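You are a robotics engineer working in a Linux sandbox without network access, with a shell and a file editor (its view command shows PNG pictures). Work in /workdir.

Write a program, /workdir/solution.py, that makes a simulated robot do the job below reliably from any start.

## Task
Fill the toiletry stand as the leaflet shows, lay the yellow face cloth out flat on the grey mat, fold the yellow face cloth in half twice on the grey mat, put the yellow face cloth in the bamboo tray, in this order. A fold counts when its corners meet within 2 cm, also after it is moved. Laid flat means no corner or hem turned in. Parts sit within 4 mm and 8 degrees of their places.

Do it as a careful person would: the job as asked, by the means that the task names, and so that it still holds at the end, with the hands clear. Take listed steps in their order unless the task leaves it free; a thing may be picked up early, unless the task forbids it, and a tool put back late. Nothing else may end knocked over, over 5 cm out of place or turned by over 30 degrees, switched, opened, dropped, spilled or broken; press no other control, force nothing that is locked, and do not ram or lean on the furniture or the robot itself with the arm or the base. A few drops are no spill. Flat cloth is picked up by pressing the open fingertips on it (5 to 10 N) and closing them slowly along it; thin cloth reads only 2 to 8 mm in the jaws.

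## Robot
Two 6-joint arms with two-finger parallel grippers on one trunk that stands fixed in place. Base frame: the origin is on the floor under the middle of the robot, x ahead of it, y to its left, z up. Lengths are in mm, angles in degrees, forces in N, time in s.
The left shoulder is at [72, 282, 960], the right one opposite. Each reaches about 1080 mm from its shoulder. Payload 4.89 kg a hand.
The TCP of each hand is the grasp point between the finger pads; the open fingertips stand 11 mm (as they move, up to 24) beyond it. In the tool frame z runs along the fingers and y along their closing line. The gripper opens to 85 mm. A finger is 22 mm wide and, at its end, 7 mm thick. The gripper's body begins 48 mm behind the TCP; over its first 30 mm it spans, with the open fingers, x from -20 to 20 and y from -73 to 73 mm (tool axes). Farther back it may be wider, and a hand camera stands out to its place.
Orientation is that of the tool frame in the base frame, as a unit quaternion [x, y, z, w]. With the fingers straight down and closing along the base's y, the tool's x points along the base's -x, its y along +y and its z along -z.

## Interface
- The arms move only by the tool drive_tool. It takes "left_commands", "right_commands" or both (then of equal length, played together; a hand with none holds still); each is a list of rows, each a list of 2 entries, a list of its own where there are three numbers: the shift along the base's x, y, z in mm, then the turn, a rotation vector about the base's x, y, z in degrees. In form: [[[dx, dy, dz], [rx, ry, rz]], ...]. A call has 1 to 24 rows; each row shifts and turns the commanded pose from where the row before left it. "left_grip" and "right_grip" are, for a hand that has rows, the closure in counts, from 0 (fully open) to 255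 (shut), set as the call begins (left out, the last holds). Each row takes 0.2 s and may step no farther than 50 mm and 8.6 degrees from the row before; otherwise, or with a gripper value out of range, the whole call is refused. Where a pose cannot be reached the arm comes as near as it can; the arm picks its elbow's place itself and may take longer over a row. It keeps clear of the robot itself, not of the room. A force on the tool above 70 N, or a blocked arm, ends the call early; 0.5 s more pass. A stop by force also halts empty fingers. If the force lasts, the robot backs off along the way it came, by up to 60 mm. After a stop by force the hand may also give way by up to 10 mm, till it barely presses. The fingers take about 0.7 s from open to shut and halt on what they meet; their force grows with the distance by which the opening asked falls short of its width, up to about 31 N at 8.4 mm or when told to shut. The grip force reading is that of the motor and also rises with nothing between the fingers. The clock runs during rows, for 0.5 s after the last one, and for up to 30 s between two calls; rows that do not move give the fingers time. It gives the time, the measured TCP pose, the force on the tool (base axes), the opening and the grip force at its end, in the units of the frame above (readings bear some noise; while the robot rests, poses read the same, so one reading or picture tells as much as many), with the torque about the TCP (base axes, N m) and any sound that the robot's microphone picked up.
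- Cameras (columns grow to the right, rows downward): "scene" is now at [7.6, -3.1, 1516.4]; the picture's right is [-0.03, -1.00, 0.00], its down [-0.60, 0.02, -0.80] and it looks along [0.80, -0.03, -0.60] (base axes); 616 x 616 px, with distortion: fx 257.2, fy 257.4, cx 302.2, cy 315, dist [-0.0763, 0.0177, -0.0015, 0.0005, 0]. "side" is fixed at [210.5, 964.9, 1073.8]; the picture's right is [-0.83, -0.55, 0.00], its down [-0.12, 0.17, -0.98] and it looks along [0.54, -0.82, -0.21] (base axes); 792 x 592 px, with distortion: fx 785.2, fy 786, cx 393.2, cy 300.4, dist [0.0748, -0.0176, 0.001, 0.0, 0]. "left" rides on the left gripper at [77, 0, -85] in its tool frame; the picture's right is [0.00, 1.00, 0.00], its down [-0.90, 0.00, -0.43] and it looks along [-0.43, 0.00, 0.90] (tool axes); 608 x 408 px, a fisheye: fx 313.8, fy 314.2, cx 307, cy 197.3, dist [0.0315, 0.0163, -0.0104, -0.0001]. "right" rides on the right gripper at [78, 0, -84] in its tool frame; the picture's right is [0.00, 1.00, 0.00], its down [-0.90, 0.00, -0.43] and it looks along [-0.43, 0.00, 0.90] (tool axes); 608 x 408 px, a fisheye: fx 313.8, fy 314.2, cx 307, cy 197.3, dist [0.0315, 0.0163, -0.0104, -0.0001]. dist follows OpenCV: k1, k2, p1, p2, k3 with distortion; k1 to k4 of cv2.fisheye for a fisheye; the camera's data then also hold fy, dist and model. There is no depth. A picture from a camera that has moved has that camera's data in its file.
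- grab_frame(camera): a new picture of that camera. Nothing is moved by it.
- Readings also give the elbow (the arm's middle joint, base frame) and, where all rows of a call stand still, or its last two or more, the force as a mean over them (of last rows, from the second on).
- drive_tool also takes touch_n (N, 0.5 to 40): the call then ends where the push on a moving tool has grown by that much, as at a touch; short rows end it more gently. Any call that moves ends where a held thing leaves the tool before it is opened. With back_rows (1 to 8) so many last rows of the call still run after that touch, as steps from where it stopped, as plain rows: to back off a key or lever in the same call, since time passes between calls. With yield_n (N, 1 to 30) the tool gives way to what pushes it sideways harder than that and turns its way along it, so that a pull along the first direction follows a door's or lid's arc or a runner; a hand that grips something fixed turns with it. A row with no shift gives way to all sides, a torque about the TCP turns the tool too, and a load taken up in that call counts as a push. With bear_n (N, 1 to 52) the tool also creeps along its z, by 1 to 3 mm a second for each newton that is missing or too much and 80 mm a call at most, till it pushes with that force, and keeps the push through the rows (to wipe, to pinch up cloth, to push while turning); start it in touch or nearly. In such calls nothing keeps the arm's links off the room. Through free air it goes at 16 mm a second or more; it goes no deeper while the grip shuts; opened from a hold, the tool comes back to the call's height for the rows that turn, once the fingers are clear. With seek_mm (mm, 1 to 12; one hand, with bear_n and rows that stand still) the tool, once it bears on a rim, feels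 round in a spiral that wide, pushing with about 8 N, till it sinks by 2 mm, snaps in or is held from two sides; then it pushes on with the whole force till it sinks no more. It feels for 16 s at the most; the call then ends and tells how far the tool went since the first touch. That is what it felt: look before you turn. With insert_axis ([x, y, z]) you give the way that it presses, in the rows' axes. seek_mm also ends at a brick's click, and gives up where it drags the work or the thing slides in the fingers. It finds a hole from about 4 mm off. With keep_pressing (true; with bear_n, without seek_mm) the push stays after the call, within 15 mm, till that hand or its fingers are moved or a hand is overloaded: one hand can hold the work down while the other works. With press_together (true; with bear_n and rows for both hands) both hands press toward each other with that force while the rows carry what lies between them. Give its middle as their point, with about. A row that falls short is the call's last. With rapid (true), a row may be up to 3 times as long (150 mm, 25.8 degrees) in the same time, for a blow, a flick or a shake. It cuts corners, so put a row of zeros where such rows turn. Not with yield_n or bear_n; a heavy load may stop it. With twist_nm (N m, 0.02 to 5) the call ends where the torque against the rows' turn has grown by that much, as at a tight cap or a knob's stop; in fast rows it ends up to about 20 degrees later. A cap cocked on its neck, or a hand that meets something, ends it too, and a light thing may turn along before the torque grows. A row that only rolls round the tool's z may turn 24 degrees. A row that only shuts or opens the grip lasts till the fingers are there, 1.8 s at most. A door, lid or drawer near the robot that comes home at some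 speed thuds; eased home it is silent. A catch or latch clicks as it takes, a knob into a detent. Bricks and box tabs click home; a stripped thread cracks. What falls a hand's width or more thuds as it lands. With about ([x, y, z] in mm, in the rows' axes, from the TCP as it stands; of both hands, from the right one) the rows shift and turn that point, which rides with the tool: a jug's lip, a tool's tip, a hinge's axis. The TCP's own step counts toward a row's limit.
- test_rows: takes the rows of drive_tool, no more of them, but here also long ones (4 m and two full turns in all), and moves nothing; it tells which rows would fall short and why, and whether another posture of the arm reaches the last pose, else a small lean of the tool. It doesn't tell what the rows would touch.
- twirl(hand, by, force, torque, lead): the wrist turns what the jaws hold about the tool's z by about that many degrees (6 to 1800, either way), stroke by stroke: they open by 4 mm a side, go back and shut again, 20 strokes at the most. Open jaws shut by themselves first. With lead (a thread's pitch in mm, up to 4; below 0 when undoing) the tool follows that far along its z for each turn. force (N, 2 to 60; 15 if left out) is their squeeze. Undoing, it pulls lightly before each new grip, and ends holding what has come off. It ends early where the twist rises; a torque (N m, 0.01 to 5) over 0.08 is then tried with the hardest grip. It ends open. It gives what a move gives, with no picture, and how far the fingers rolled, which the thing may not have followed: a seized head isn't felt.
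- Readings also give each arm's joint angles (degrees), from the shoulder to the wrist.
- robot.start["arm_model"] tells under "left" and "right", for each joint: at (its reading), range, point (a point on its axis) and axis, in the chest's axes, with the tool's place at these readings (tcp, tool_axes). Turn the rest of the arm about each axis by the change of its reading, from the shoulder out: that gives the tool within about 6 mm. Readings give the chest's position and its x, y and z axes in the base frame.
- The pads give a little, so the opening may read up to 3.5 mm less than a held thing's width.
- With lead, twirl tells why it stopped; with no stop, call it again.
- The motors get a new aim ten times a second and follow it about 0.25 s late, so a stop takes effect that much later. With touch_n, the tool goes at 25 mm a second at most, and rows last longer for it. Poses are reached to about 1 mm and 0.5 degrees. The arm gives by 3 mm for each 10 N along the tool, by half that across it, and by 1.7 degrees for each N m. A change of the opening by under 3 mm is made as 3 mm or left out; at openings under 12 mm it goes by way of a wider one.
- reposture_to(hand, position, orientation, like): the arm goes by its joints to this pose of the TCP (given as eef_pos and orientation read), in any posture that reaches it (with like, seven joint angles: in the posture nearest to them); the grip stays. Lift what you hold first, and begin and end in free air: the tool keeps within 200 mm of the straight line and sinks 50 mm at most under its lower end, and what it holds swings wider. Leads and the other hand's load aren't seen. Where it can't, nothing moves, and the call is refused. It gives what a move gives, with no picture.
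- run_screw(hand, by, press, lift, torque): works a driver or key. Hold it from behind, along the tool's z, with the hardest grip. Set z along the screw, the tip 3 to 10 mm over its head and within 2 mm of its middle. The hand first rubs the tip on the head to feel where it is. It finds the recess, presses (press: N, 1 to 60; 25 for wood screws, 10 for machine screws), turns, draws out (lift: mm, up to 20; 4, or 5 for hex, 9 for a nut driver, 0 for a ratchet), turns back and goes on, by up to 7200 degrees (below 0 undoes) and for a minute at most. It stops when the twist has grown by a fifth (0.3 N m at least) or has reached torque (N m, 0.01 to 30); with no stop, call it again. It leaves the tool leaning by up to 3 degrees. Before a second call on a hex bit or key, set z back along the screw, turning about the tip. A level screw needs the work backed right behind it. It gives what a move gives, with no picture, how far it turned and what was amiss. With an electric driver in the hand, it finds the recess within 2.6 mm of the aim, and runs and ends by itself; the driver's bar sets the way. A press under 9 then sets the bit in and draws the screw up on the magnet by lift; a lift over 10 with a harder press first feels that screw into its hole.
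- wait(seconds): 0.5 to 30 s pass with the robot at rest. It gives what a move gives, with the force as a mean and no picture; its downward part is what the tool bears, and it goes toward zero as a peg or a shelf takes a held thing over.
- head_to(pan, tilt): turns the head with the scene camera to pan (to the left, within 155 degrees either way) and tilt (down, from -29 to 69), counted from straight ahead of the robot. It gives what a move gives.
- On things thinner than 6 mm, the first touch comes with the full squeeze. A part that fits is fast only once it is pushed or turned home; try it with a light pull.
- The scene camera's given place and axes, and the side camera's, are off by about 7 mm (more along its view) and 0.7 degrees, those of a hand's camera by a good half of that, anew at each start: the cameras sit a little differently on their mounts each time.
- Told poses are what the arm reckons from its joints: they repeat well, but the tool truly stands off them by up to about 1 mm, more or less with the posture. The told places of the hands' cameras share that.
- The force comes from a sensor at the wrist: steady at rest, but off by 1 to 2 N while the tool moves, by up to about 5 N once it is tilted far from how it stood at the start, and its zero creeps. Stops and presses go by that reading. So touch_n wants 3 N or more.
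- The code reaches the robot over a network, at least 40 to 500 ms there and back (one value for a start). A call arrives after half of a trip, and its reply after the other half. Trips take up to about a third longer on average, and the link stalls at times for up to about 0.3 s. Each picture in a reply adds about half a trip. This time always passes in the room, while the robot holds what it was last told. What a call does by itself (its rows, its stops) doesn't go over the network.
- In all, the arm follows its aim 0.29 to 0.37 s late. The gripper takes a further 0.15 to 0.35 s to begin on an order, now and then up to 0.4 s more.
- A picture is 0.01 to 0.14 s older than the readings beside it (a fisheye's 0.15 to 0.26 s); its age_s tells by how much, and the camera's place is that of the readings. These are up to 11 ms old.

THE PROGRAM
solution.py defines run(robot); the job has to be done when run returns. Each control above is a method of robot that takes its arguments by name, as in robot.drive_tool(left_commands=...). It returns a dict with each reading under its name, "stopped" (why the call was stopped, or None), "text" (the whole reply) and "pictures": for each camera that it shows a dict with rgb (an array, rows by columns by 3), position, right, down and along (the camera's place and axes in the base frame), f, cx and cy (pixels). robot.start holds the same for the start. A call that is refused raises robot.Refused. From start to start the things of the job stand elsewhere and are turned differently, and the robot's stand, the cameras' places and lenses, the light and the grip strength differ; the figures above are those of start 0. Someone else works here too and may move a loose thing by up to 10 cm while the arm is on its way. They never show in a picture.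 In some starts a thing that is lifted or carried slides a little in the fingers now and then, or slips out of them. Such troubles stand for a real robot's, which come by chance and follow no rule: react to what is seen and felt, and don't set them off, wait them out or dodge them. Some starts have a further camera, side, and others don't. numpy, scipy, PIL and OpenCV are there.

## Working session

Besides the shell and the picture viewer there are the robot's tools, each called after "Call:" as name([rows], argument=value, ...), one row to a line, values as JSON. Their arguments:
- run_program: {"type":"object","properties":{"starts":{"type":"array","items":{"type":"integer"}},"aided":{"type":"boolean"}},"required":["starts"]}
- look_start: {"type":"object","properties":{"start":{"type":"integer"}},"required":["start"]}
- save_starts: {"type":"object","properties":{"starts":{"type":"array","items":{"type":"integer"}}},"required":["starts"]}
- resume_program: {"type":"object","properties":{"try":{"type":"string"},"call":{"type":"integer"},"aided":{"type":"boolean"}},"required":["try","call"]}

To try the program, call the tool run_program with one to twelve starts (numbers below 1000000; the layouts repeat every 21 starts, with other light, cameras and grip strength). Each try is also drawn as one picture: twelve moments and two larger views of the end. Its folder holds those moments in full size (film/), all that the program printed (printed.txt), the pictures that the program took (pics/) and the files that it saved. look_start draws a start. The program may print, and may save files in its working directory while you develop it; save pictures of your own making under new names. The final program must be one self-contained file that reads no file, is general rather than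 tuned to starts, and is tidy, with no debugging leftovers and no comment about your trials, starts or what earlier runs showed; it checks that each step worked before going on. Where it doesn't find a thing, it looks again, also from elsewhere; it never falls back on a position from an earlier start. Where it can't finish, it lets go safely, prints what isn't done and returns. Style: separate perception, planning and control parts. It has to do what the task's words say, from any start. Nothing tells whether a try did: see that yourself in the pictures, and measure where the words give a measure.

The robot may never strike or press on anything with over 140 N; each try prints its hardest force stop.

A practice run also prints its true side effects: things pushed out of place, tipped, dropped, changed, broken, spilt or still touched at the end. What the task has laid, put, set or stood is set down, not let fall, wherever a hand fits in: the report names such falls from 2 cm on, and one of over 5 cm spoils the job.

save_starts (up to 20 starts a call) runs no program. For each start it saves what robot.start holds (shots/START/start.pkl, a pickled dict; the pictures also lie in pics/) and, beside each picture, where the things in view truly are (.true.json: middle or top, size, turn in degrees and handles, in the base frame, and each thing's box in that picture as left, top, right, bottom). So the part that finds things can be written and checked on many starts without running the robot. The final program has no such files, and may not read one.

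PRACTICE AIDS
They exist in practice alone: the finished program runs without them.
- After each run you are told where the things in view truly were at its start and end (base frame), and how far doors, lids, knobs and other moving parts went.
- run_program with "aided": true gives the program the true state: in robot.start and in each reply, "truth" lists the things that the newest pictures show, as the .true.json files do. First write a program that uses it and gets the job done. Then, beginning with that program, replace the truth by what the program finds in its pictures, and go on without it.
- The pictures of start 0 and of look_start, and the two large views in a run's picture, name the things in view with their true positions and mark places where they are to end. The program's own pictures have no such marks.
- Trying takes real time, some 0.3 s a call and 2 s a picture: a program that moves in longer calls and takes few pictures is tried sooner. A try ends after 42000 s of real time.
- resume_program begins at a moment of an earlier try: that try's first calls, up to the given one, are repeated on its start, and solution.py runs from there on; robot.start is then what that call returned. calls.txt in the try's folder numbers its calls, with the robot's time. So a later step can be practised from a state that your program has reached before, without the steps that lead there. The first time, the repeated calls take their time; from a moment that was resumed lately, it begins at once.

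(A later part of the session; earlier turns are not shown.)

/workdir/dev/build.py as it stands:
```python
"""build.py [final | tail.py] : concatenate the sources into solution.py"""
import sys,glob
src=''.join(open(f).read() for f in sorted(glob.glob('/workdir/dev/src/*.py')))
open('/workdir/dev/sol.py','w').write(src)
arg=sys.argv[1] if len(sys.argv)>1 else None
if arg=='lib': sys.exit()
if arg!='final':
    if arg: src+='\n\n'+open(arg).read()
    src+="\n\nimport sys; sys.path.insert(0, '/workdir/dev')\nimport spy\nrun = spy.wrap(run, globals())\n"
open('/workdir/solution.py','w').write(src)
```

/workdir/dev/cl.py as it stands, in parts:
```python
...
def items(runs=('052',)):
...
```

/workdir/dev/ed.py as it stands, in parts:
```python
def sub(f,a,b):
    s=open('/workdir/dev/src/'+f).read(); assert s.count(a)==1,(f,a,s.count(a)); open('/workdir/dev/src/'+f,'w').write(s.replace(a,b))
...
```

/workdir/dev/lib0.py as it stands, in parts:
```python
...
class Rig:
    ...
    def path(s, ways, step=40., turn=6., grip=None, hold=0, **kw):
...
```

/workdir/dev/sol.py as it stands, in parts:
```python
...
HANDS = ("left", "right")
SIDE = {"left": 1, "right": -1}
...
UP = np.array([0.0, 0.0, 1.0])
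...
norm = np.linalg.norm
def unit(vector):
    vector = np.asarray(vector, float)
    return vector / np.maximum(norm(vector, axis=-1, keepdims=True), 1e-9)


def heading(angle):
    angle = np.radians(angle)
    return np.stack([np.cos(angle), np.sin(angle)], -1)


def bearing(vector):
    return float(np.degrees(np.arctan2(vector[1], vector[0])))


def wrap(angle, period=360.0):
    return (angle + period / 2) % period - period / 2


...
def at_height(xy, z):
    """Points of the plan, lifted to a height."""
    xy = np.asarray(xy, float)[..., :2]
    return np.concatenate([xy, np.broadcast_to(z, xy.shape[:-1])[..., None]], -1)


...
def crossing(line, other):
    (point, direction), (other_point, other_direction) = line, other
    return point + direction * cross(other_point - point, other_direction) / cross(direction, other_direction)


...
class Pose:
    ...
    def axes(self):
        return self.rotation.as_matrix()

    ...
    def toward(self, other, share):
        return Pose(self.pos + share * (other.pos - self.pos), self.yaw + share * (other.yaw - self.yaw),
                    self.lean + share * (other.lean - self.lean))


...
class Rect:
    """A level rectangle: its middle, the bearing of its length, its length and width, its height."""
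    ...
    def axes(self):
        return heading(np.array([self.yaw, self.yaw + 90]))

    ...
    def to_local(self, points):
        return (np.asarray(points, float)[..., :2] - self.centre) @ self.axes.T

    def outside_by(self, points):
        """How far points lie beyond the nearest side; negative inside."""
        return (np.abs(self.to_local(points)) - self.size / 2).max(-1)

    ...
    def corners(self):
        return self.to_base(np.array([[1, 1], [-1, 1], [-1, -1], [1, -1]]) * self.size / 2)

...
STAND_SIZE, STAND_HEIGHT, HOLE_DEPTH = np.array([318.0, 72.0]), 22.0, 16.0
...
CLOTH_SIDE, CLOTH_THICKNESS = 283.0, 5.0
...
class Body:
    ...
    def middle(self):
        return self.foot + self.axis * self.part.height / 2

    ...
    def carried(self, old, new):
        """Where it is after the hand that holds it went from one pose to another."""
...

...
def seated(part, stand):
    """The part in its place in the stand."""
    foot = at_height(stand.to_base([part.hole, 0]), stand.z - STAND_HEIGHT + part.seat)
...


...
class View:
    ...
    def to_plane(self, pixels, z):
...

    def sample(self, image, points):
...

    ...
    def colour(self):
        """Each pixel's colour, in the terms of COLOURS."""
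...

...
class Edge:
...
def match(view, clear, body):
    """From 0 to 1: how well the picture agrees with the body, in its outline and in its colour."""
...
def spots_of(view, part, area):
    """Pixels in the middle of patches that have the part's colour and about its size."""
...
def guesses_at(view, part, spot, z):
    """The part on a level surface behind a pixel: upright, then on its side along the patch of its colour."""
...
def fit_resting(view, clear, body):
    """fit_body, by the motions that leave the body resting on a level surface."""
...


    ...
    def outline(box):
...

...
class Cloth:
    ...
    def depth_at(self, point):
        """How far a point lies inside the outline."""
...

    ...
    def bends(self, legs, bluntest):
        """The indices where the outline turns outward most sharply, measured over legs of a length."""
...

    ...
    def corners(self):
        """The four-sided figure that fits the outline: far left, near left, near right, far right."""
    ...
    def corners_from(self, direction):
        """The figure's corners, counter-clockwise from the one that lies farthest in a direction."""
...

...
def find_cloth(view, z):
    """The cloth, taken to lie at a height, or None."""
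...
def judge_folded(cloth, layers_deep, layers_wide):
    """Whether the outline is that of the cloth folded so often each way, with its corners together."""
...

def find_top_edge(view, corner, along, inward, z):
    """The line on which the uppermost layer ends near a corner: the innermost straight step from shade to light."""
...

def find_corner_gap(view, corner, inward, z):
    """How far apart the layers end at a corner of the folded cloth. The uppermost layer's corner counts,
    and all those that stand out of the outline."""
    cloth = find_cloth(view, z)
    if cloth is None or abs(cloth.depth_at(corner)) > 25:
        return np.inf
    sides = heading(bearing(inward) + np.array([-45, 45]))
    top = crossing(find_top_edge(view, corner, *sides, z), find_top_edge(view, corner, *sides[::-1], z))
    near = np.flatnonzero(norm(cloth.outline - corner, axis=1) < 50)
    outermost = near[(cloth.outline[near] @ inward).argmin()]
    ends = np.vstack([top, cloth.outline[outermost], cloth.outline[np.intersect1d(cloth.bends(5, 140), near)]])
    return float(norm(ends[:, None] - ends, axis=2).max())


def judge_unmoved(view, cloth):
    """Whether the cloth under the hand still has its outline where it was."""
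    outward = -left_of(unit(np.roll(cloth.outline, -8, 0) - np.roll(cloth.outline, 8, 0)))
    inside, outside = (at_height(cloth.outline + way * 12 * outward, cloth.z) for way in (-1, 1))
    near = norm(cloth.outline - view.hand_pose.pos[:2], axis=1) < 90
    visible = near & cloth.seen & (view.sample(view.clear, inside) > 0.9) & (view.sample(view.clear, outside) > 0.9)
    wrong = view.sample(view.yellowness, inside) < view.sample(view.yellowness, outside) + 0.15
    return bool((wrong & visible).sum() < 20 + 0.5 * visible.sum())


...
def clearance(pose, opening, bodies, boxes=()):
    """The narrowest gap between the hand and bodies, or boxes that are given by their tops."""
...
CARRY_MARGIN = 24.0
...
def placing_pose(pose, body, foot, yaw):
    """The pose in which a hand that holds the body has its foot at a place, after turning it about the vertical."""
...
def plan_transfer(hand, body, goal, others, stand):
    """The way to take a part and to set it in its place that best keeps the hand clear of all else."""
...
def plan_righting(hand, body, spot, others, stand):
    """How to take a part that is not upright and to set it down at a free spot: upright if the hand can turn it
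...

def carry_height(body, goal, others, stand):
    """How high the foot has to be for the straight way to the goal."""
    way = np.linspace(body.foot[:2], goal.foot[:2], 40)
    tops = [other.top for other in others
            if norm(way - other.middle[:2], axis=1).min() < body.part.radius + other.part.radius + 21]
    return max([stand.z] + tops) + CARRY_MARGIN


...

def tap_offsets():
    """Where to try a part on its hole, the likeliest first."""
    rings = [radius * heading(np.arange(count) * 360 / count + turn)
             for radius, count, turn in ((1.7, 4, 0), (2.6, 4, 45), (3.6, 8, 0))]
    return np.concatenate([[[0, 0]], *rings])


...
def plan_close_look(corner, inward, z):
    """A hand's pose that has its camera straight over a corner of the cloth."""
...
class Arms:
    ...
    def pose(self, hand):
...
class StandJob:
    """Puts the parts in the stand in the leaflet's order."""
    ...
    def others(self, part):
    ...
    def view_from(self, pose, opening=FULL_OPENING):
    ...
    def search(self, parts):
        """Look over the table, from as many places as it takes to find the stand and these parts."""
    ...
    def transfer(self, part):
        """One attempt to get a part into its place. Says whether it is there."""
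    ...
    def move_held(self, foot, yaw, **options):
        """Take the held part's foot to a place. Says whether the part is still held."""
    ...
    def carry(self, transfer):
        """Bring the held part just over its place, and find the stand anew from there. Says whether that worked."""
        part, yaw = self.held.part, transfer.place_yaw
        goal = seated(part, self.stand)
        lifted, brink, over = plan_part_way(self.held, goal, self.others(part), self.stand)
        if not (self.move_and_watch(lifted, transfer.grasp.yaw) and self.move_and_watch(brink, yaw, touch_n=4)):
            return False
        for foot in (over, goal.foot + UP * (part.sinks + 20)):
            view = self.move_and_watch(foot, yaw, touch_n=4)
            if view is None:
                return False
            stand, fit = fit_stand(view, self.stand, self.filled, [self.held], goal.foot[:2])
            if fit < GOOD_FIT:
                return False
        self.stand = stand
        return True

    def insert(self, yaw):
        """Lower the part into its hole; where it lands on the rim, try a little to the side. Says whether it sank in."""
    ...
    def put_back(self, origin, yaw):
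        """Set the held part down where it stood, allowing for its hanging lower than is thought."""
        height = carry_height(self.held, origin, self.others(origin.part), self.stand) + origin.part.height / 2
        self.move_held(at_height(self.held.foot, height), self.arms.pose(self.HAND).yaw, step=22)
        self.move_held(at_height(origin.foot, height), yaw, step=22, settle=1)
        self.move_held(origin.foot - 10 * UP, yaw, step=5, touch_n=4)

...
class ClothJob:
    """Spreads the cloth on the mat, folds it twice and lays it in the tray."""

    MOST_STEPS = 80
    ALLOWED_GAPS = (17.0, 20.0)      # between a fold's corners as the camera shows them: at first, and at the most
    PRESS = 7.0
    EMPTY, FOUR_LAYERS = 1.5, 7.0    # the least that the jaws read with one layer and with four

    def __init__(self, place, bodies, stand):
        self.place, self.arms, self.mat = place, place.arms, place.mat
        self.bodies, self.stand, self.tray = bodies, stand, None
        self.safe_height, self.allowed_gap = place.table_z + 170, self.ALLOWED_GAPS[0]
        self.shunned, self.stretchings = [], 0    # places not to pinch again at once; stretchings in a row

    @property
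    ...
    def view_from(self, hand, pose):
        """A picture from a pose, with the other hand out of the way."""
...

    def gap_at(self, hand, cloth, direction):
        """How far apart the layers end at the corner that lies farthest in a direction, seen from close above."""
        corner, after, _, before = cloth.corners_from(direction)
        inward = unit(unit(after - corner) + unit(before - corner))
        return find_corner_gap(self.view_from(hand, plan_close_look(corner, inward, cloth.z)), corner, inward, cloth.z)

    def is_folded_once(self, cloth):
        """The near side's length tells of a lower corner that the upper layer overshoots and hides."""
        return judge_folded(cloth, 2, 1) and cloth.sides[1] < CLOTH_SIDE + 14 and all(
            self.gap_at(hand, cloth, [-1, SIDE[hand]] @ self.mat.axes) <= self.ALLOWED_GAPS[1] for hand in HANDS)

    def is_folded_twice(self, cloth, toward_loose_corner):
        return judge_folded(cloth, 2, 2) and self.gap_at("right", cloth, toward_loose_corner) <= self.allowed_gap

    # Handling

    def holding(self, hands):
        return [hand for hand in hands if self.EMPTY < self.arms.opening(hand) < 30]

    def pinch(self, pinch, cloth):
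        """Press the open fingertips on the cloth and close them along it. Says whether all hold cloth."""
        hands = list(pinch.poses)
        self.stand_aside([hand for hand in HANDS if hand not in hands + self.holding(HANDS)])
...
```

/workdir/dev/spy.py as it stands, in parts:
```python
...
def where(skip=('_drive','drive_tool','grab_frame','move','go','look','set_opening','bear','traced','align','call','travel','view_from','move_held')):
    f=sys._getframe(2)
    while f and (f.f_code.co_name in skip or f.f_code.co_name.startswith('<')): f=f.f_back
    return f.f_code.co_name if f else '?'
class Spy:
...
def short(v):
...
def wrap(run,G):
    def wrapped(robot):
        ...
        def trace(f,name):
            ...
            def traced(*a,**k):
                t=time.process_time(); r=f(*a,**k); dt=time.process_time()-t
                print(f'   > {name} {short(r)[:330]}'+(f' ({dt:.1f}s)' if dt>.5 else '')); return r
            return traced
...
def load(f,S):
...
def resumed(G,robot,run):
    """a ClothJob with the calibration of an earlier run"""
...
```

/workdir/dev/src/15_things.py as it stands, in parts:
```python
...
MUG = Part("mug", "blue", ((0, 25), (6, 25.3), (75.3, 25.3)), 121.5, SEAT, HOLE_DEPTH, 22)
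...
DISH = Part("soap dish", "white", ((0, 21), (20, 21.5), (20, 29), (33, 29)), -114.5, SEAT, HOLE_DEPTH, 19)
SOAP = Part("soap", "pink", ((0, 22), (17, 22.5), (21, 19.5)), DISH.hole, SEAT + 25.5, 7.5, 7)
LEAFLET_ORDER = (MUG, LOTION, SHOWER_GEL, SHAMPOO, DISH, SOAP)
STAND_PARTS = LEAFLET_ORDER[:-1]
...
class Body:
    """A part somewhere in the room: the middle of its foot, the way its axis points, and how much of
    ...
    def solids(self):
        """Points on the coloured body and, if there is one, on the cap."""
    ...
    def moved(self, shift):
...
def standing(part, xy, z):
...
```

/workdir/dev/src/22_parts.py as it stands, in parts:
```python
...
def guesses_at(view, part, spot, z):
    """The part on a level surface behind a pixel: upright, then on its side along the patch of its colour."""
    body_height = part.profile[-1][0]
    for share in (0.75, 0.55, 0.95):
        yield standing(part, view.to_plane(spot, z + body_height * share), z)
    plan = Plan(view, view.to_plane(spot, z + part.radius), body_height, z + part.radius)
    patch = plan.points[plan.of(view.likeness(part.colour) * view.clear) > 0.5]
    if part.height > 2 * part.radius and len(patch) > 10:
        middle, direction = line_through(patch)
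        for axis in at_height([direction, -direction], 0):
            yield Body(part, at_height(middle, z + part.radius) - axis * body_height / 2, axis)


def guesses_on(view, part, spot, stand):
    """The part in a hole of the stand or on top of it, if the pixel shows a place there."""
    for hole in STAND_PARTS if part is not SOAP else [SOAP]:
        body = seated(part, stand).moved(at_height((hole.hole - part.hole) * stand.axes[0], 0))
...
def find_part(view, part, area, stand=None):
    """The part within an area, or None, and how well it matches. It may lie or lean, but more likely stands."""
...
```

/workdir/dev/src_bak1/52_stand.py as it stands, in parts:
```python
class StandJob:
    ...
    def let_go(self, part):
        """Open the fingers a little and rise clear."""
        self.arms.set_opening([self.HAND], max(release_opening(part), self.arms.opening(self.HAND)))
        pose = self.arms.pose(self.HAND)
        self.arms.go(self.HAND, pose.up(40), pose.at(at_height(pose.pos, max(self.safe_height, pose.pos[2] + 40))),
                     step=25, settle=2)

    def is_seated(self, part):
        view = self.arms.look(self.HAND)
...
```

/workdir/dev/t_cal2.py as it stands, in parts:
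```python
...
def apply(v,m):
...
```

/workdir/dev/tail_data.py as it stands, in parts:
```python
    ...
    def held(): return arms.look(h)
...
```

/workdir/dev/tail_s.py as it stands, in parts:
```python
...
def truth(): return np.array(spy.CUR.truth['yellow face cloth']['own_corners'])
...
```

```bash
cd /workdir/dev; cp -r src src_bak6; cat ed.py; python3 - <<'EOF'
import sys; sys.path.insert(0,'.')
from ed import *
import re
f='src/30_plan_parts.py'
s=open(f).read()
a=s.index('def carry_height'); b=s.index('def tap_offsets')
s=s[:a]+'''def carry_height(pose, body, halts, others, stand):
    """How high the foot of a held part has to be for it and the hand to pass all else. A halt is a place and a yaw."""
    radius = body.part.radius
    poses = [placing_pose(pose, body, at_height(place, stand.z + CARRY_MARGIN), yaw) for place, yaw in halts]
    poses = [a.toward(b, share) for a, b in zip(poses, poses[1:]) for share in np.linspace(0, 1, 25)]
    feet = np.array([body.carried(pose, step).foot[:2] for step in poses])
    tops = [other.top for other in others
            if norm(feet - other.middle[:2], axis=1).min() < radius + other.part.radius + 18
            or min(clearance(step, 2 * radius, [other]) for step in poses) < 8]
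    return max([stand.z] + tops) + CARRY_MARGIN


def plan_part_way(pose, body, goal, yaw, others, stand):
    """Where a carried part's foot halts: lifted, just over the stand's side, and over the goal.
    It comes in square to the stand, so that it need not go over the parts in there. A part that slides down
    on the way is seen at the second halt, before it can push the stand far."""
    side = np.copysign(STAND_SIZE[1] / 2 + body.part.radius - 8, stand.to_local(body.foot)[1])
    places = np.array([body.foot[:2], goal.foot[:2] + side * stand.axes[1], goal.foot[:2]])
    return at_height(places, carry_height(pose, body, zip(places, (pose.yaw, yaw, yaw)), others, stand))


'''+s[b:]
open(f,'w').write(s)
f='src/52_stand.py'
s=open(f).read()
old='''        lifted, brink, over = plan_part_way(self.held, goal, self.others(part), self.stand)
'''
new='''        lifted, brink, over = plan_part_way(self.arms.pose(self.HAND), self.held, goal, yaw, self.others(part), self.stand)
'''
assert old in s; s=s.replace(old,new)
old='''        height = carry_height(self.held, origin, self.others(origin.part), self.stand) + origin.part.height / 2
        self.move_held(at_height(self.held.foot, height), self.arms.pose(self.HAND).yaw, step=22)
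'''
new='''        pose = self.arms.pose(self.HAND)
        halts = (self.held.foot, pose.yaw), (origin.foot, yaw)
        height = carry_height(pose, self.held, halts, self.others(origin.part), self.stand) + origin.part.height / 2
        self.move_held(at_height(self.held.foot, height), pose.yaw, step=22)
'''
assert old in s; s=s.replace(old,new)
open(f,'w').write(s)

f='src/26_judge.py'
s=open(f).read()
a=s.index('def find_corner_gap'); b=s.index('def judge_unmoved')
s=s[:a]+'''def find_layer_ends(view, corner, inward, z):
    """Where layers end at a corner of the folded cloth: first the uppermost layer's corner, then all those
    that stand out of the outline. None if the corner is not there."""
    cloth = find_cloth(view, z)
    if cloth is None or abs(cloth.depth_at(corner)) > 25:
        return None
    sides = heading(bearing(inward) + np.array([-45, 45]))
    top = crossing(find_top_edge(view, corner, *sides, z), find_top_edge(view, corner, *sides[::-1], z))
    near = np.flatnonzero(norm(cloth.outline - corner, axis=1) < 50)
    outermost = near[(cloth.outline[near] @ inward).argmin()]
    return np.vstack([top, cloth.outline[outermost], cloth.outline[np.intersect1d(cloth.bends(5, 140), near)]])


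def judge_meeting(ends, allowed_gap):
    """Whether the layers' ends at a corner all lie within a gap of each other."""
    return ends is not None and bool(norm(ends[:, None] - ends, axis=2).max() <= allowed_gap)


'''+s[b:]
open(f,'w').write(s)

f='src/54_cloth.py'
s=open(f).read()
a=s.index('    def gap_at'); b=s.index('    # Handling')
s=s[:a]+'''    def ends_at(self, hand, cloth, direction):
        """Where the layers end at the corner that lies farthest in a direction, seen from close above."""
        corner, after, _, before = cloth.corners_from(direction)
        inward = unit(unit(after - corner) + unit(before - corner))
        return find_layer_ends(self.view_from(hand, plan_close_look(corner, inward, cloth.z)), corner, inward, cloth.z)

    def is_folded_once(self, cloth):
        """An upper layer that falls short is refused early, since the second fold would hide its corners.
        The near side's length tells of a lower corner that the upper layer overshoots and hides."""
        def meets(hand):
            ends = self.ends_at(hand, cloth, [-1, SIDE[hand]] @ self.mat.axes)
            return judge_meeting(ends, self.ALLOWED_GAPS[1]) and max((ends[0] - ends) @ self.mat.axes[0]) < self.SHORTFALL

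        return judge_folded(cloth, 2, 1) and cloth.sides[1] < CLOTH_SIDE + 14 and all(map(meets, HANDS))

    def is_folded_twice(self, cloth, loose_corner):
        return judge_folded(cloth, 2, 2) and judge_meeting(self.ends_at("right", cloth, loose_corner), self.allowed_gap)

'''+s[b:]
old='''    PRESS = 7.0
'''
new='''    SHORTFALL = 10.0                 # the most by which the first fold's upper layer may end short of the lower one
    PRESS = 7.0
'''
assert old in s; s=s.replace(old,new)
s=s.replace("def is_folded_twice(self, cloth, loose_corner):\n        return judge_folded(cloth, 2, 2) and judge_meeting(self.ends_at(\"right\", cloth, loose_corner), self.allowed_gap)",
"def is_folded_twice(self, cloth, toward_loose_corner):\n        return (judge_folded(cloth, 2, 2)\n                and judge_meeting(self.ends_at(\"right\", cloth, toward_loose_corner), self.allowed_gap))")
open(f,'w').write(s)
EOF
python3 build.py lib; awk 'length>123' sol.py; grep -n "gap_at\|find_corner_gap" src/*.py *.py | grep -v "^final_073\|^sol.py"
```

```text
def sub(f,a,b):
    s=open('/workdir/dev/src/'+f).read(); assert s.count(a)==1,(f,a,s.count(a)); open('/workdir/dev/src/'+f,'w').write(s.replace(a,b))
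def cut(f,a,b,new):
    s=open('/workdir/dev/src/'+f).read(); i=s.index(a); j=s.index(b,i) if b else len(s); open('/workdir/dev/src/'+f,'w').write(s[:i]+new+s[j:])
gaps.py:8:        m=re.search(r'look (\w+) gap_at',l)
gaps.py:10:        if '> find_corner_gap' in l:
h1.py:23:        m=re.match(r'\[(\d+)\] look (\w+) gap_at',l)
h1.py:25:            v=spy.load(f'{d}/v{int(m[1]):03d}_gap_at.pkl',S); q=c[:,:2]
h1.py:31:        if '> find_corner_gap' in l and cur and cur['later'] and cur['later'][-1][2] is None: cur['later'][-1][2]=float(l.split()[2])
```

```bash
cd /workdir/dev; python3 - <<'EOF'
from ed import *
s=open('spy.py').read()
s=s.replace("    return f.f_code.co_name if f else '?'","    return f.f_code.co_name.replace('ends_at','gap_at') if f else '?'")
s=s.replace("                print(f'   > {name} {short(r)[:330]}'","                if name=='find_layer_ends': print('   > find_corner_gap %.2f'%(np.inf if r is None else np.linalg.norm(r[:,None]-r,axis=2).max()))\n                print(f'   > {name} {short(r)[:330]}'")
open('spy.py','w').write(s)
sub('22_parts.py','''    """The part on a level surface behind a pixel: upright, then on its side along the patch of its colour."""''',
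'''    """The part on a level surface behind a pixel: upright, then in the ways in which it can lie."""''')
sub('22_parts.py','''            yield Body(part, at_height(middle, z + part.radius) - axis * body_height / 2, axis)
''','''            yield Body(part, at_height(middle, z + part.radius) - axis * body_height / 2, axis)
    for tilt, turn in DISH_RESTS if part is DISH else ():
        body = Body(part, np.zeros(3), Rotation.from_euler("yz", [tilt, turn], degrees=True).apply(UP))
        height = z + body.middle[2] - body.solids[0][:, 2].min()
        yield body.moved(at_height(view.to_plane(spot, height), height) - body.middle)
''')
sub('15_things.py','''LEAFLET_ORDER = (MUG''','''DISH_RESTS = [(179, 0), *product([68], range(0, 360, 45))]   # tilt and turn: upside down, or on its rim and foot
LEAFLET_ORDER = (MUG''')
EOF
python3 build.py lib; cat > d1.py <<'EOF'
import sys,glob,time,numpy as np, sol as S, spy
np.set_printoptions(precision=1,suppress=True)
n=bad=0; T=0
for pat in sys.argv[1:]:
  for f in sorted(glob.glob('/workdir/runs/'+pat)):
    v=spy.load(f,S); t=v.truth.get('footed soap dish')
    if not t or t['foot_top_z'][0]>744.5: continue
    c=np.array(t['centre'])
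    if v.sample(v.clear,c[None])[0]<.5: continue
    area=S.Rect(c[:2],0.,np.array([270.,270.]),743. if v.mat.outside_by(c)<0 else 740.)
    t0=time.time(); b,q=S.find_part(v,S.DISH,area); T+=time.time()-t0; n+=1
    if b is None or abs(b.tilt-t['tilt'])>8 or t['tilt']>8 or S.norm(b.middle-c)>5: print(f[14:],c,t['tilt'],'->',b and (b.middle,round(b.tilt)),round(q,2))
print(n,T/n)
EOF
python3 d1.py '075_*/v*_inspect.pkl' '075_*/v*_search.pkl'
```

```text
075_start65/v101_inspect.pkl [639. 353. 756.] 0 -> None 0.49
075_start74/v163_inspect.pkl [874. 640. 756.] 180 -> (array([874.1, 641.1, 757. ]), 179) 0.63
075_start74/v172_inspect.pkl [734.  39. 759.] 180 -> (array([734.3,  39.8, 760. ]), 179) 0.84
075_start74/v180_inspect.pkl [729.  31. 759.] 180 -> (array([729.3,  31.9, 760. ]), 179) 0.85
075_start74/v189_inspect.pkl [735.  42. 759.] 180 -> (array([734.8,  42. , 760. ]), 179) 0.82
075_start74/v198_inspect.pkl [733.  42. 759.] 180 -> (array([732.8,  42.2, 760. ]), 179) 0.81
075_start74/v207_inspect.pkl [733.  41. 759.] 180 -> (array([733.6,  41.5, 760. ]), 179) 0.84
075_start74/v225_inspect.pkl [734.  42. 759.] 180 -> (array([734.,  42., 760.]), 179) 0.79
075_start76/v079_inspect.pkl [688. 591. 756.] 0 -> None 0.23
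075_start51/v035_search.pkl [728. 443. 756.] 0 -> (array([731.7, 451.6, 757. ]), 179) 0.85
075_start69/v033_search.pkl [877. 377. 756.] 0 -> (array([878.5, 380.3, 765.6]), 68) 0.66
075_start69/v035_search.pkl [877. 377. 756.] 0 -> (array([882.7, 378.1, 765.6]), 68) 0.83
075_start74/v033_search.pkl [823. 554. 756.] 0 -> (array([819.6, 553.5, 765.6]), 68) 0.55
075_start74/v035_search.pkl [823. 554. 756.] 0 -> (array([826.6, 553.2, 765.6]), 68) 0.55
075_start74/v094_search.pkl [823. 554. 756.] 0 -> (array([830.3, 561.8, 757. ]), 179) 0.6
075_start74/v159_search.pkl [874. 640. 756.] 180 -> (array([867. , 633.9, 756.5]), 0) 0.56
075_start74/v161_search.pkl [874. 640. 756.] 180 -> (array([886.3, 653.3, 723.3]), 33) 0.82
82 0.352381598658678
```

```bash
cd /workdir/dev; cat > d2.py <<'EOF'
import sys,glob,time,numpy as np, sol as S, spy
np.set_printoptions(precision=1,suppress=True)
R=[]
for pat in sys.argv[1:]:
  for f in sorted(glob.glob('/workdir/runs/'+pat)):
    v=spy.load(f,S); t=v.truth.get('footed soap dish')
    if not t or t['foot_top_z'][0]>744.5: continue
    c=np.array(t['centre'])
    if S.norm(v.hand_pose.pos[:2]-c[:2])>60: continue
    area=S.Rect(c[:2],0.,np.array([270.,270.]),743. if v.mat.outside_by(c)<0 else 740.)
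    best={}
    for spot in S.spots_of(v,S.DISH,area)[:3]:
        for g in S.guesses_at(v,S.DISH,spot,area.z):
            b=S.fit_resting(v,v.clear,g); k=round(g.tilt); best[k]=max(best.get(k,0),S.match(v,v.clear,b))
    R.append((best.get(0,0)-max(best.get(68,0),best.get(179,0)),f[14:],t['tilt'],{k:round(x,2) for k,x in best.items()}))
R.sort(key=lambda r:r[0])
for r in R[:22]: print(r[1:])
print(len(R))
EOF
python3 d2.py '07[0145]_*/v*_inspect.pkl' '05[12]_*/v*_inspect.pkl'
```

```text
('075_start74/v189_inspect.pkl', 180, {0: 0.34, 179: 0.92, 68: 0.59})
('075_start74/v180_inspect.pkl', 180, {0: 0.39, 179: 0.95, 68: 0.59})
('075_start74/v207_inspect.pkl', 180, {0: 0.38, 179: 0.94, 68: 0.58})
('075_start74/v172_inspect.pkl', 180, {0: 0.39, 179: 0.94, 68: 0.59})
('075_start74/v198_inspect.pkl', 180, {0: 0.38, 179: 0.91, 68: 0.59})
('075_start74/v225_inspect.pkl', 180, {0: 0.38, 179: 0.89, 68: 0.58})
('075_start74/v163_inspect.pkl', 180, {0: 0.38, 179: 0.73, 68: 0.53})
('071_start97/v122_inspect.pkl', 0, {0: 0.86, 179: 0.77, 68: 0.7})
('075_start51/v122_inspect.pkl', 0, {0: 0.92, 179: 0.68, 68: 0.8})
('070_start72/v113_inspect.pkl', 0, {0: 0.89, 179: 0.75, 68: 0.73})
('074_start24/v121_inspect.pkl', 0, {0: 0.91, 179: 0.75, 68: 0.73})
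('075_start74/v148_inspect.pkl', 0, {0: 0.91, 179: 0.74, 68: 0.75})
('075_start63/v121_inspect.pkl', 0, {0: 0.92, 179: 0.71, 68: 0.76})
('071_start99/v121_inspect.pkl', 0, {0: 0.89, 179: 0.72, 68: 0.71})
('075_start59/v121_inspect.pkl', 0, {0: 0.88, 179: 0.58, 68: 0.71})
('075_start74/v138_inspect.pkl', 0, {0: 0.94, 179: 0.76, 68: 0.76})
('075_start71/v121_inspect.pkl', 0, {0: 0.94, 179: 0.62, 68: 0.76})
('051_start28/v114_inspect.pkl', 0, {0: 0.94, 179: 0.62, 68: 0.75})
('051_start21/v123_inspect.pkl', 0, {0: 0.92, 179: 0.71, 68: 0.73})
('071_start92/v132_inspect.pkl', 0, {0: 0.95, 179: 0.6, 68: 0.75})
('074_start19/v121_inspect.pkl', 0, {0: 0.91, 179: 0.62, 68: 0.7})
('071_start92/v122_inspect.pkl', 0, {0: 0.94, 179: 0.69, 68: 0.72})
74
```

```bash
cd /workdir/dev; cat > d3.py <<'EOF'
import numpy as np, sol as S, spy
np.set_printoptions(precision=1,suppress=True)
st=S.Rect(np.array([840.5,236.8]),-.8,S.STAND_SIZE,762.)
others=[S.seated(p,st) for p in S.LEAFLET_ORDER[:4]]; spot=np.array([735,40,743.])
for xy,z in (((874,640),740),((734,40),743),((700,400),740),((1000,450),740)):
  for tilt,turn in S.DISH_RESTS[:1]+[(179,90),(179,180)]+S.DISH_RESTS[1::2]:
    b=S.Body(S.DISH,np.zeros(3),S.Rotation.from_euler("yz",[tilt,turn],degrees=True).apply(S.UP)); h=z+b.middle[2]-b.solids[0][:,2].min(); b=b.moved(S.at_height(xy,h)-b.middle)
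    try:
        g,o,p=S.plan_righting('left',b,spot,others,st); e=b.carried(g,p); print(xy,tilt,turn,spy.short(g),o,spy.short(p),'end tilt %.0f'%e.tilt,e.axis)
    except S.Trouble as e: print(xy,tilt,turn,e)
EOF
python3 d3.py; cat tail_stand.py | head -30
```

```text
(874, 640) 179 0 the soap dish has fallen where the hand cannot take it
(874, 640) 179 90 Pose([874.  645.9 764. ] y-90 l[ -0. -40.]) 80 Pose([735.   33.1 778. ] y-90 l[ 0. 49.]) end tilt 90 [0. 1. 0.]
(874, 640) 179 180 Pose([868.1 640.  764.1] y0 l[40. -0.]) 80 Pose([735.   33.1 778. ] y-90 l[ 0. 49.]) end tilt 90 [-0.  1.  0.]
(874, 640) 68 0 Pose([874.  640.  774.8] y0 l[0. 0.]) 80 Pose([733.3  43.  780.4] y120 l[ 11. -19.]) end tilt 90 [-0.5  0.9 -0. ]
(874, 640) 68 90 Pose([874.  645.9 772.6] y90 l[ -0. -40.]) 80 Pose([730.7  40.  767.6] y0 l[28. -0.]) end tilt 0 [-0.  0.  1.]
(874, 640) 68 180 Pose([867.  640.  771.5] y0 l[50. -0.]) 80 Pose([733.6  42.5 768.2] y120 l[  9. -16.]) end tilt 0 [ 0. -0.  1.]
(874, 640) 68 270 Pose([874.  633.  771.5] y-90 l[ 0. 50.]) 80 Pose([733.6  42.5 768.2] y-60 l[  9. -16.]) end tilt 0 [ 0. -0.  1.]
(734, 40) 179 0 Pose([738.6  40.  768. ] y-180 l[-30.   0.]) 80 Pose([731.1  33.2 776.7] y-120 l[30. 51.]) end tilt 90 [0.5 0.9 0. ]
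(734, 40) 179 90 Pose([734.   45.9 767. ] y-90 l[ -0. -40.]) 80 Pose([735.   33.1 778. ] y-90 l[ 0. 49.]) end tilt 90 [0. 1. 0.]
(734, 40) 179 180 Pose([727.   40.  765.9] y-180 l[50. -0.]) 80 Pose([740.   42.9 779.1] y-150 l[-34. -20.]) end tilt 90 [-0.9 -0.5  0. ]
(734, 40) 68 0 Pose([738.6  40.  776.6] y0 l[-30.   0.]) 80 Pose([729.3  40.  766.7] y0 l[38.  0.]) end tilt 0 [0. 0. 1.]
(734, 40) 68 90 Pose([734.   47.  774.5] y90 l[ -0. -50.]) 80 Pose([732.2  40.  768.2] y0 l[18.  0.]) end tilt 0 [0. 0. 1.]
(734, 40) 68 180 Pose([727.   40.  774.5] y-180 l[50. -0.]) 80 Pose([733.6  42.5 768.2] y-60 l[  9. -16.]) end tilt 0 [ 0. -0.  1.]
(734, 40) 68 270 Pose([734.   33.  774.5] y-90 l[ 0. 50.]) 80 Pose([733.6  42.5 768.2] y-60 l[  9. -16.]) end tilt 0 [ 0. -0.  1.]
(700, 400) 179 0 Pose([705.9 400.  764.1] y0 l[-40.   0.]) 80 Pose([735.   33.1 778. ] y90 l[ 0. 49.]) end tilt 90 [0. 1. 0.]
(700, 400) 179 90 Pose([700.  405.9 764. ] y-90 l[ -0. -40.]) 80 Pose([735.   33.1 778. ] y-90 l[ 0. 49.]) end tilt 90 [0. 1. 0.]
(700, 400) 179 180 Pose([694.1 400.  764.1] y0 l[40. -0.]) 80 Pose([735.   33.1 778. ] y-90 l[ 0. 49.]) end tilt 90 [-0.  1.  0.]
(700, 400) 68 0 Pose([707.  400.  771.5] y0 l[-50.   0.]) 80 Pose([732.2  40.  768.2] y0 l[18.  0.]) end tilt 0 [0. 0. 1.]
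(700, 400) 68 90 Pose([700.  407.  771.5] y-90 l[ -0. -50.]) 80 Pose([732.2  40.  768.2] y-180 l[18. -0.]) end tilt 0 [0. 0. 1.]
(700, 400) 68 180 Pose([693.  400.  771.5] y0 l[50. -0.]) 80 Pose([733.6  42.5 768.2] y120 l[  9. -16.]) end tilt 0 [ 0. -0.  1.]
(700, 400) 68 270 Pose([700.  393.  771.5] y-90 l[ 0. 50.]) 80 Pose([733.6  42.5 768.2] y-60 l[  9. -16.]) end tilt 0 [ 0. -0.  1.]
(1000, 450) 179 0 the soap dish has fallen where the hand cannot take it
(1000, 450) 179 90 Pose([998.2 454.3 765. ] y-68 l[ 12. -28.]) 80 Pose([733.2  32.1 776.4] y-77 l[13. 60.]) end tilt 90 [-0.  1.  0.]
(1000, 450) 179 180 Pose([994.1 450.  764.1] y0 l[40. -0.]) 80 Pose([735.   33.1 778. ] y-90 l[ 0. 49.]) end tilt 90 [-0.  1.  0.]
(1000, 450) 68 0 Pose([998.4 450.  774.7] y0 l[10.  0.]) 80 Pose([734.   41.7 780.9] y120 l[  6. -10.]) end tilt 90 [-0.5  0.9  0. ]
(1000, 450) 68 90 Pose([998.6 453.2 774.1] y84 l[  9. -20.]) 80 Pose([728.3  41.4 765.7] y-12 l[ 47. -10.]) end tilt 0 [ 0. -0.  1.]
(1000, 450) 68 180 Pose([993.  450.  771.5] y0 l[50. -0.]) 80 Pose([733.6  42.5 768.2] y120 l[  9. -16.]) end tilt 0 [ 0. -0.  1.]
(1000, 450) 68 270 Pose([998.8 445.4 773.5] y-83 l[ 8. 30.]) 80 Pose([731.2  44.2 766.7] y-48 l[ 25. -28.]) end tilt 0 [ 0. -0.  1.]
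def run(robot):
    place = Workplace(Arms(robot))
    StandJob(place).run()
    print('DONE')
```

```bash
cd /workdir/dev; python3 - <<'EOF'
from ed import *
sub('15_things.py','[(179, 0), *product','[(179, 180), *product')
EOF
cat > tail_t.py <<'EOF'
_run=run
def run(robot):
    if robot.start['t']<1: return _run(robot)
    j=spy.resumed(globals(),robot,'075_start74'); s=StandJob(j.place); s.filled=list(LEAFLET_ORDER[:4])
    s.search(LEAFLET_ORDER[4:])
    for part in LEAFLET_ORDER[4:]:
        if not any(s.transfer(part) for _ in range(6)): print('FAILED',part.name); return
        s.filled.append(part); del s.loose[part]
    print('Done')
EOF
python3 build.py tail_t.py; cat > d4.py <<'EOF'
import glob,pickle,json,numpy as np, sol as S, spy, time
np.set_printoptions(precision=1,suppress=True)
for d in sorted(glob.glob('/workdir/runs/07[45]_*')):
    K=pickle.load(open(sorted(glob.glob(d+'/v*_search.pkl'))[1],'rb'))['known']
    t=K['toiletry stand']; P={'mug':'tooth mug','soap dish':'footed soap dish','soap':'round guest soap'}
    st=S.Rect(np.array(t['centre'][:2]),S.wrap(t['yaw']+90,180),S.STAND_SIZE,762.)
    loose={p:S.standing(p,K[P.get(p.name,p.name)]['centre'][:2],740) for p in S.LEAFLET_ORDER}; filled=[]; out=[]; t0=time.time()
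    for p in S.LEAFLET_ORDER:
        b=loose.pop(p); others=list(loose.values())+[S.seated(q,st) for q in filled]; goal=S.seated(p,st)
        tr=S.plan_transfer('left',b,goal,others,st); w=S.plan_part_way(tr.grasp,b,goal,tr.place_yaw,others,st); filled.append(p); out.append(round(w[0,2]-740))
    print(d[14:],out,round(time.time()-t0,1))
EOF
python3 d4.py
```

```text
074_start14 [108, 108, 57, 46, 46, 114] 0.9
074_start16 [46, 46, 108, 46, 46, 63] 0.9
074_start18 [46, 108, 46, 46, 46, 63] 0.9
074_start19 [46, 108, 46, 46, 46, 63] 0.9
074_start24 [46, 46, 46, 46, 46, 63] 1.0
074_start32 [46, 46, 46, 46, 46, 63] 0.9
074_start33 [108, 46, 46, 46, 46, 63] 0.8
074_start34 [108, 46, 46, 46, 46, 63] 1.0
074_start37 [46, 46, 108, 46, 46, 63] 0.8
074_start39 [46, 108, 46, 46, 46, 63] 1.0
074_start40 [46, 108, 46, 46, 46, 63] 0.9
074_start50 [46, 46, 108, 46, 46, 63] 0.9
075_start51 [46, 46, 46, 46, 46, 63] 0.9
075_start59 [46, 46, 57, 57, 46, 63] 0.9
075_start63 [46, 108, 46, 46, 46, 63] 0.9
075_start65 [46, 108, 108, 46, 46, 63] 0.9
075_start67 [108, 57, 46, 46, 46, 63] 0.9
075_start68 [108, 108, 108, 46, 46, 63] 1.0
075_start69 [57, 46, 114, 46, 46, 63] 0.9
075_start70 [46, 46, 46, 57, 46, 114] 0.9
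075_start71 [46, 46, 108, 46, 46, 63] 0.9
075_start73 [46, 46, 108, 46, 46, 63] 0.9
075_start74 [46, 46, 46, 46, 46, 63] 0.9
075_start76 [108, 46, 46, 46, 46, 63] 0.9
```

Call:
resume_program(try="075_start74", call=157, aided=true)

```text
start 74: the program ran to its end; ended at 310 s after 6 calls; force stops 0; side effects: none; picture: runs/076_start74/film.png
truly, at the start (base frame, mm): toiletry stand middle [841.0, 236.0, 751.0], turned -91.0 degrees; footed soap dish middle [823.0, 554.0, 756.0], turned -127.0 degrees; shampoo bottle middle [978.0, 445.0, 782.0], turned 73.0 degrees; shower gel bottle middle [631.0, 359.0, 782.0], turned -128.0 degrees; lotion bottle middle [802.0, 311.0, 782.0], turned 77.0 degrees; tooth mug middle [793.0, 409.0, 777.0], turned -134.0 degrees; round guest soap middle [945.0, 363.0, 750.0], turned -151.0 degrees; yellow face cloth middle [983.0, -288.0, 760.0], its own corners [[1027.0, -189.0, 743.0], [1036.0, -332.0, 743.0], [1013.0, -389.0, 743.0], [862.0, -219.0, 747.0]], 34% lying open; grey mat top [785.0, 0.0, 743.0], turned -90.0 degrees; bamboo tray top [711.0, -346.0, 746.0], turned -99.0 degrees; bamboo tray middle [711.0, -346.0, 753.0], turned -99.0 degrees
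truly, at the end (base frame, mm): toiletry stand middle [841.0, 236.0, 751.0], turned -91.0 degrees; footed soap dish middle [874.0, 640.0, 756.0], turned 160.0 degrees; shampoo bottle middle [792.0, 237.0, 788.0], turned 58.0 degrees; shower gel bottle middle [846.0, 236.0, 788.0], turned -136.0 degrees; lotion bottle middle [901.0, 236.0, 788.0], turned 132.0 degrees; tooth mug middle [961.0, 234.0, 783.0], turned -130.0 degrees; round guest soap middle [945.0, 363.0, 750.0], turned -151.0 degrees; yellow face cloth middle [983.0, -288.0, 760.0], its own corners [[1027.0, -189.0, 743.0], [1036.0, -332.0, 743.0], [1013.0, -389.0, 743.0], [862.0, -219.0, 747.0]], 34% lying open; grey mat top [785.0, 0.0, 743.0], turned -90.0 degrees; bamboo tray top [711.0, -346.0, 746.0], turned -99.0 degrees; bamboo tray middle [711.0, -346.0, 753.0], turned -99.0 degrees; pink carton middle [890.0, 1070.0, 751.0], turned 7.0 degrees
CRASH
```

```bash
cd /workdir/runs/076_start74; cat log.txt | cut -c1-200; python3 - <<'EOF'
import pickle,glob
K=pickle.load(open(sorted(glob.glob('/workdir/runs/075_start74/v*.pkl'))[-1],'rb'))['known']; print(K.keys())
EOF
```

```text
      C [[1027, -189, 743], [1036, -332, 743], [1013, -389, 743], [862, -219, 747]] 0.34 795
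[1] search t=300 L[ 674.9  330.  1102.1] y0 l[0 0] F[0 0 0] w85.0 g0
[2] look left search
   > fit_stand (Rect([840.7 236.8], -0.82, [318.  72.], 762.00), 1.00)
   > fit_stand (Rect([840.7 236.8], -0.82, [318.  72.], 762.00), 1.00)
   > find_seated None
   > find_seated Body(lotion bottle, [900.3 236.7 746. ], [0. 0. 1.], 16.00)
   > find_seated Body(shower gel bottle, [845.  237.3 746. ], [0. 0. 1.], 16.00)
   > find_seated Body(shampoo bottle, [791.5 238.  746. ], [0. 0. 1.], 16.00)
   > fit_stand (Rect([840.9 236.8], 179.14, [318.  72.], 762.00), 0.77)
   > fit_stand (Rect([840.9 236.8], 179.13, [318.  72.], 762.00), 0.76)
   > find_seated None
   > find_seated None
   > find_seated None
   > find_seated None
   > find_stand Rect([840.7 236.8], -0.82, [318.  72.], 762.00)
[3] search t=305 L[ 784.8  400.6 1103. ] y0 l[0 0] F[0 0 0] w85.0 g0
[4] look left search
[5] inspect t=310 L[888.1 655.9 893.4] y16 l[0 0] F[0 0 1] w85.0 g0
[6] look left inspect
Traceback (most recent call last):
  File "/workdir/dev/spy.py", line 74, in wrapped
    try: run(s)
         ~~~^^^
  File "solution.py", line 2085, in run
    if not any(s.transfer(part) for _ in range(6)): print('FAILED',part.name); return
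           ~~~^^^^^^^^^^^^^^^^^^^^^^^^^^^^^^^^^^^^
  File "solution.py", line 2085, in <genexpr>
    if not any(s.transfer(part) for _ in range(6)): print('FAILED',part.name); return
               ~~~~~~~~~~^^^^^^
  File "solution.py", line 1662, in transfer
    self.stand_up(body)
    ~~~~~~~~~~~~~^^^^^^
  File "solution.py", line 1647, in stand_up
    grasp, opening, goal = plan_righting(self.HAND, body, spot, self.others(body.part), self.stand)
                           ~~~~~~~~~~~~~^^^^^^^^^^^^^^^^^^^^^^^^^^^^^^^^^^^^^^^^^^^^^^^^^^^^^^^^^^^
  File "/workdir/dev/spy.py", line 68, in traced
    t=time.process_time(); r=f(*a,**k); dt=time.process_time()-t
                             ~^^^^^^^^
  File "solution.py", line 1140, in plan_righting
    raise Trouble(f"the {body.part.name} has fallen where the hand cannot take it")
<run_path>.Trouble: the soap dish has fallen where the hand cannot take it
END
dict_keys(['toiletry stand', 'footed soap dish', 'shampoo bottle', 'shower gel bottle', 'lotion bottle', 'tooth mug', 'round guest soap', 'yellow face cloth', 'grey mat', 'bamboo tray', 'leaflet', 'pink carton', 'balm tin'])
```

```bash
cd /workdir/dev; python3 build.py lib; python3 - <<'EOF'
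import numpy as np, sol as S, spy
np.set_printoptions(precision=3,suppress=True)
v=spy.load('/workdir/runs/076_start74/v006_inspect.pkl',S)
for c in ([886,653],[874,640]):
  area=S.Rect(np.array(c,float),0.,np.array([270.,270.]),740.)
  print(S.find_part(v,S.DISH,area))
  for spot in S.spots_of(v,S.DISH,area)[:3]:
    print(spot,v.to_plane(spot,765))
    for g in S.guesses_at(v,S.DISH,spot,area.z):
        b=S.fit_resting(v,v.clear,g); print('  ',round(g.tilt),b.middle,b.axis,round(S.match(v,v.clear,b),2))
EOF
```

```text
(Body(part=Part(name='soap dish', colour='white', profile=((0, 21), (20, 21.5), (20, 29), (33, 29)), hole=-114.5, seat=6.0, sinks=16.0, tip_height=19, cap=()), foot=array([871.732, 641.318, 768.067]), axis=array([ 0.143,  0.005, -0.99 ]), hidden=0.0), 0.7907372400756144)
[292.184 141.959] [870.931 640.992]
   0 [873.112 641.651 756.5  ] [0. 0. 1.] 0.37
   0 [873.111 641.651 756.5  ] [0. 0. 1.] 0.37
   0 [873.112 641.651 756.5  ] [0. 0. 1.] 0.37
   179 [874.512 641.2   757.004] [-0.017  0.005 -1.   ] 0.76
   68 [867.749 640.346 765.631] [0.913 0.16  0.375] 0.25
   68 [868.072 639.259 765.624] [0.671 0.64  0.375] 0.27
   68 [868.959 640.586 765.579] [-0.469  0.8    0.375] 0.47
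   68 [869.5   640.111 765.636] [-0.628  0.682  0.375] 0.47
   68 [868.92  641.439 765.635] [-0.897 -0.235  0.375] 0.35
   68 [869.498 641.271 765.649] [-0.429 -0.822  0.375] 0.51
   68 [869.455 641.288 765.628] [-0.429 -0.822  0.375] 0.51
   68 [869.087 642.191 765.613] [ 0.498 -0.782  0.375] 0.36
[391.346  73.395] [805.008 691.932]
   0 [804.384 696.866 756.5  ] [0. 0. 1.] 0.03
   0 [804.281 696.863 756.5  ] [0. 0. 1.] 0.03
   0 [794.211 696.914 756.5  ] [0. 0. 1.] 0.07
   179 [804.756 694.094 757.004] [-0.017  0.    -1.   ] 0.0
   68 [802.479 697.105 765.631] [ 0.909 -0.184  0.375] 0.02
   68 [806.039 695.757 765.624] [0.671 0.64  0.375] 0.01
   68 [805.026 691.776 765.579] [0.    0.927 0.375] 0.0
   68 [800.614 690.152 765.636] [-0.623  0.687  0.375] 0.01
   68 [809.953 696.889 765.635] [-0.911 -0.174  0.375] 0.03
   68 [823.482 678.154 765.649] [-0.927 -0.021  0.375] 0.12
   68 [803.319 692.269 765.628] [-0.063 -0.925  0.375] 0.01
   68 [805.027 691.767 765.613] [ 0.656 -0.656  0.375] 0.0
(Body(part=Part(name='soap dish', colour='white', profile=((0, 21), (20, 21.5), (20, 29), (33, 29)), hole=-114.5, seat=6.0, sinks=16.0, tip_height=19, cap=()), foot=array([873.467, 638.619, 767.694]), axis=array([ 0.087,  0.114, -0.99 ]), hidden=0.0), 0.7909401077885954)
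[290.81  141.588] [870.931 639.993]
   0 [873.111 641.651 756.5  ] [0. 0. 1.] 0.37
   0 [873.125 641.607 756.5  ] [0. 0. 1.] 0.37
   0 [867.16  637.627 756.5  ] [0. 0. 1.] 0.31
   179 [873.907 641.101 757.004] [-0.017  0.004 -1.   ] 0.71
   68 [867.75  640.49  765.631] [0.922 0.099 0.375] 0.26
   68 [868.136 639.01  765.624] [0.576 0.726 0.375] 0.28
   68 [869.151 640.431 765.579] [-0.502  0.779  0.375] 0.51
   68 [869.447 640.131 765.636] [-0.612  0.696  0.375] 0.48
   68 [869.646 640.118 765.635] [-0.665  0.646  0.375] 0.44
   68 [869.482 641.297 765.649] [-0.448 -0.812  0.375] 0.51
   68 [869.517 641.295 765.628] [-0.396 -0.838  0.375] 0.5
   68 [869.488 641.638 765.613] [ 0.583 -0.721  0.375] 0.31
[395.44   70.248] [802.011 693.93 ]
   0 [794.064 696.978 756.5  ] [0. 0. 1.] 0.07
   0 [801.157 696.963 756.5  ] [0. 0. 1.] 0.03
   0 [794.064 696.976 756.5  ] [0. 0. 1.] 0.07
   179 [788.763 703.013 757.004] [-0.017  0.001 -1.   ] 0.05
   68 [794.324 697.014 765.631] [ 0.911 -0.175  0.375] 0.03
   68 [815.533 707.871 765.624] [0.079 0.924 0.375] 0.09
   68 [802.038 693.768 765.579] [0.    0.927 0.375] 0.0
   68 [797.065 694.634 765.636] [-0.653  0.658  0.375] 0.03
   68 [803.981 696.801 765.635] [-0.911 -0.17   0.375] 0.02
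   68 [802.041 693.749 765.649] [-0.656 -0.656  0.375] 0.0
   68 [791.355 696.885 765.628] [-0.574 -0.728  0.375] 0.04
   68 [802.039 693.759 765.613] [ 0.656 -0.656  0.375] 0.0
```

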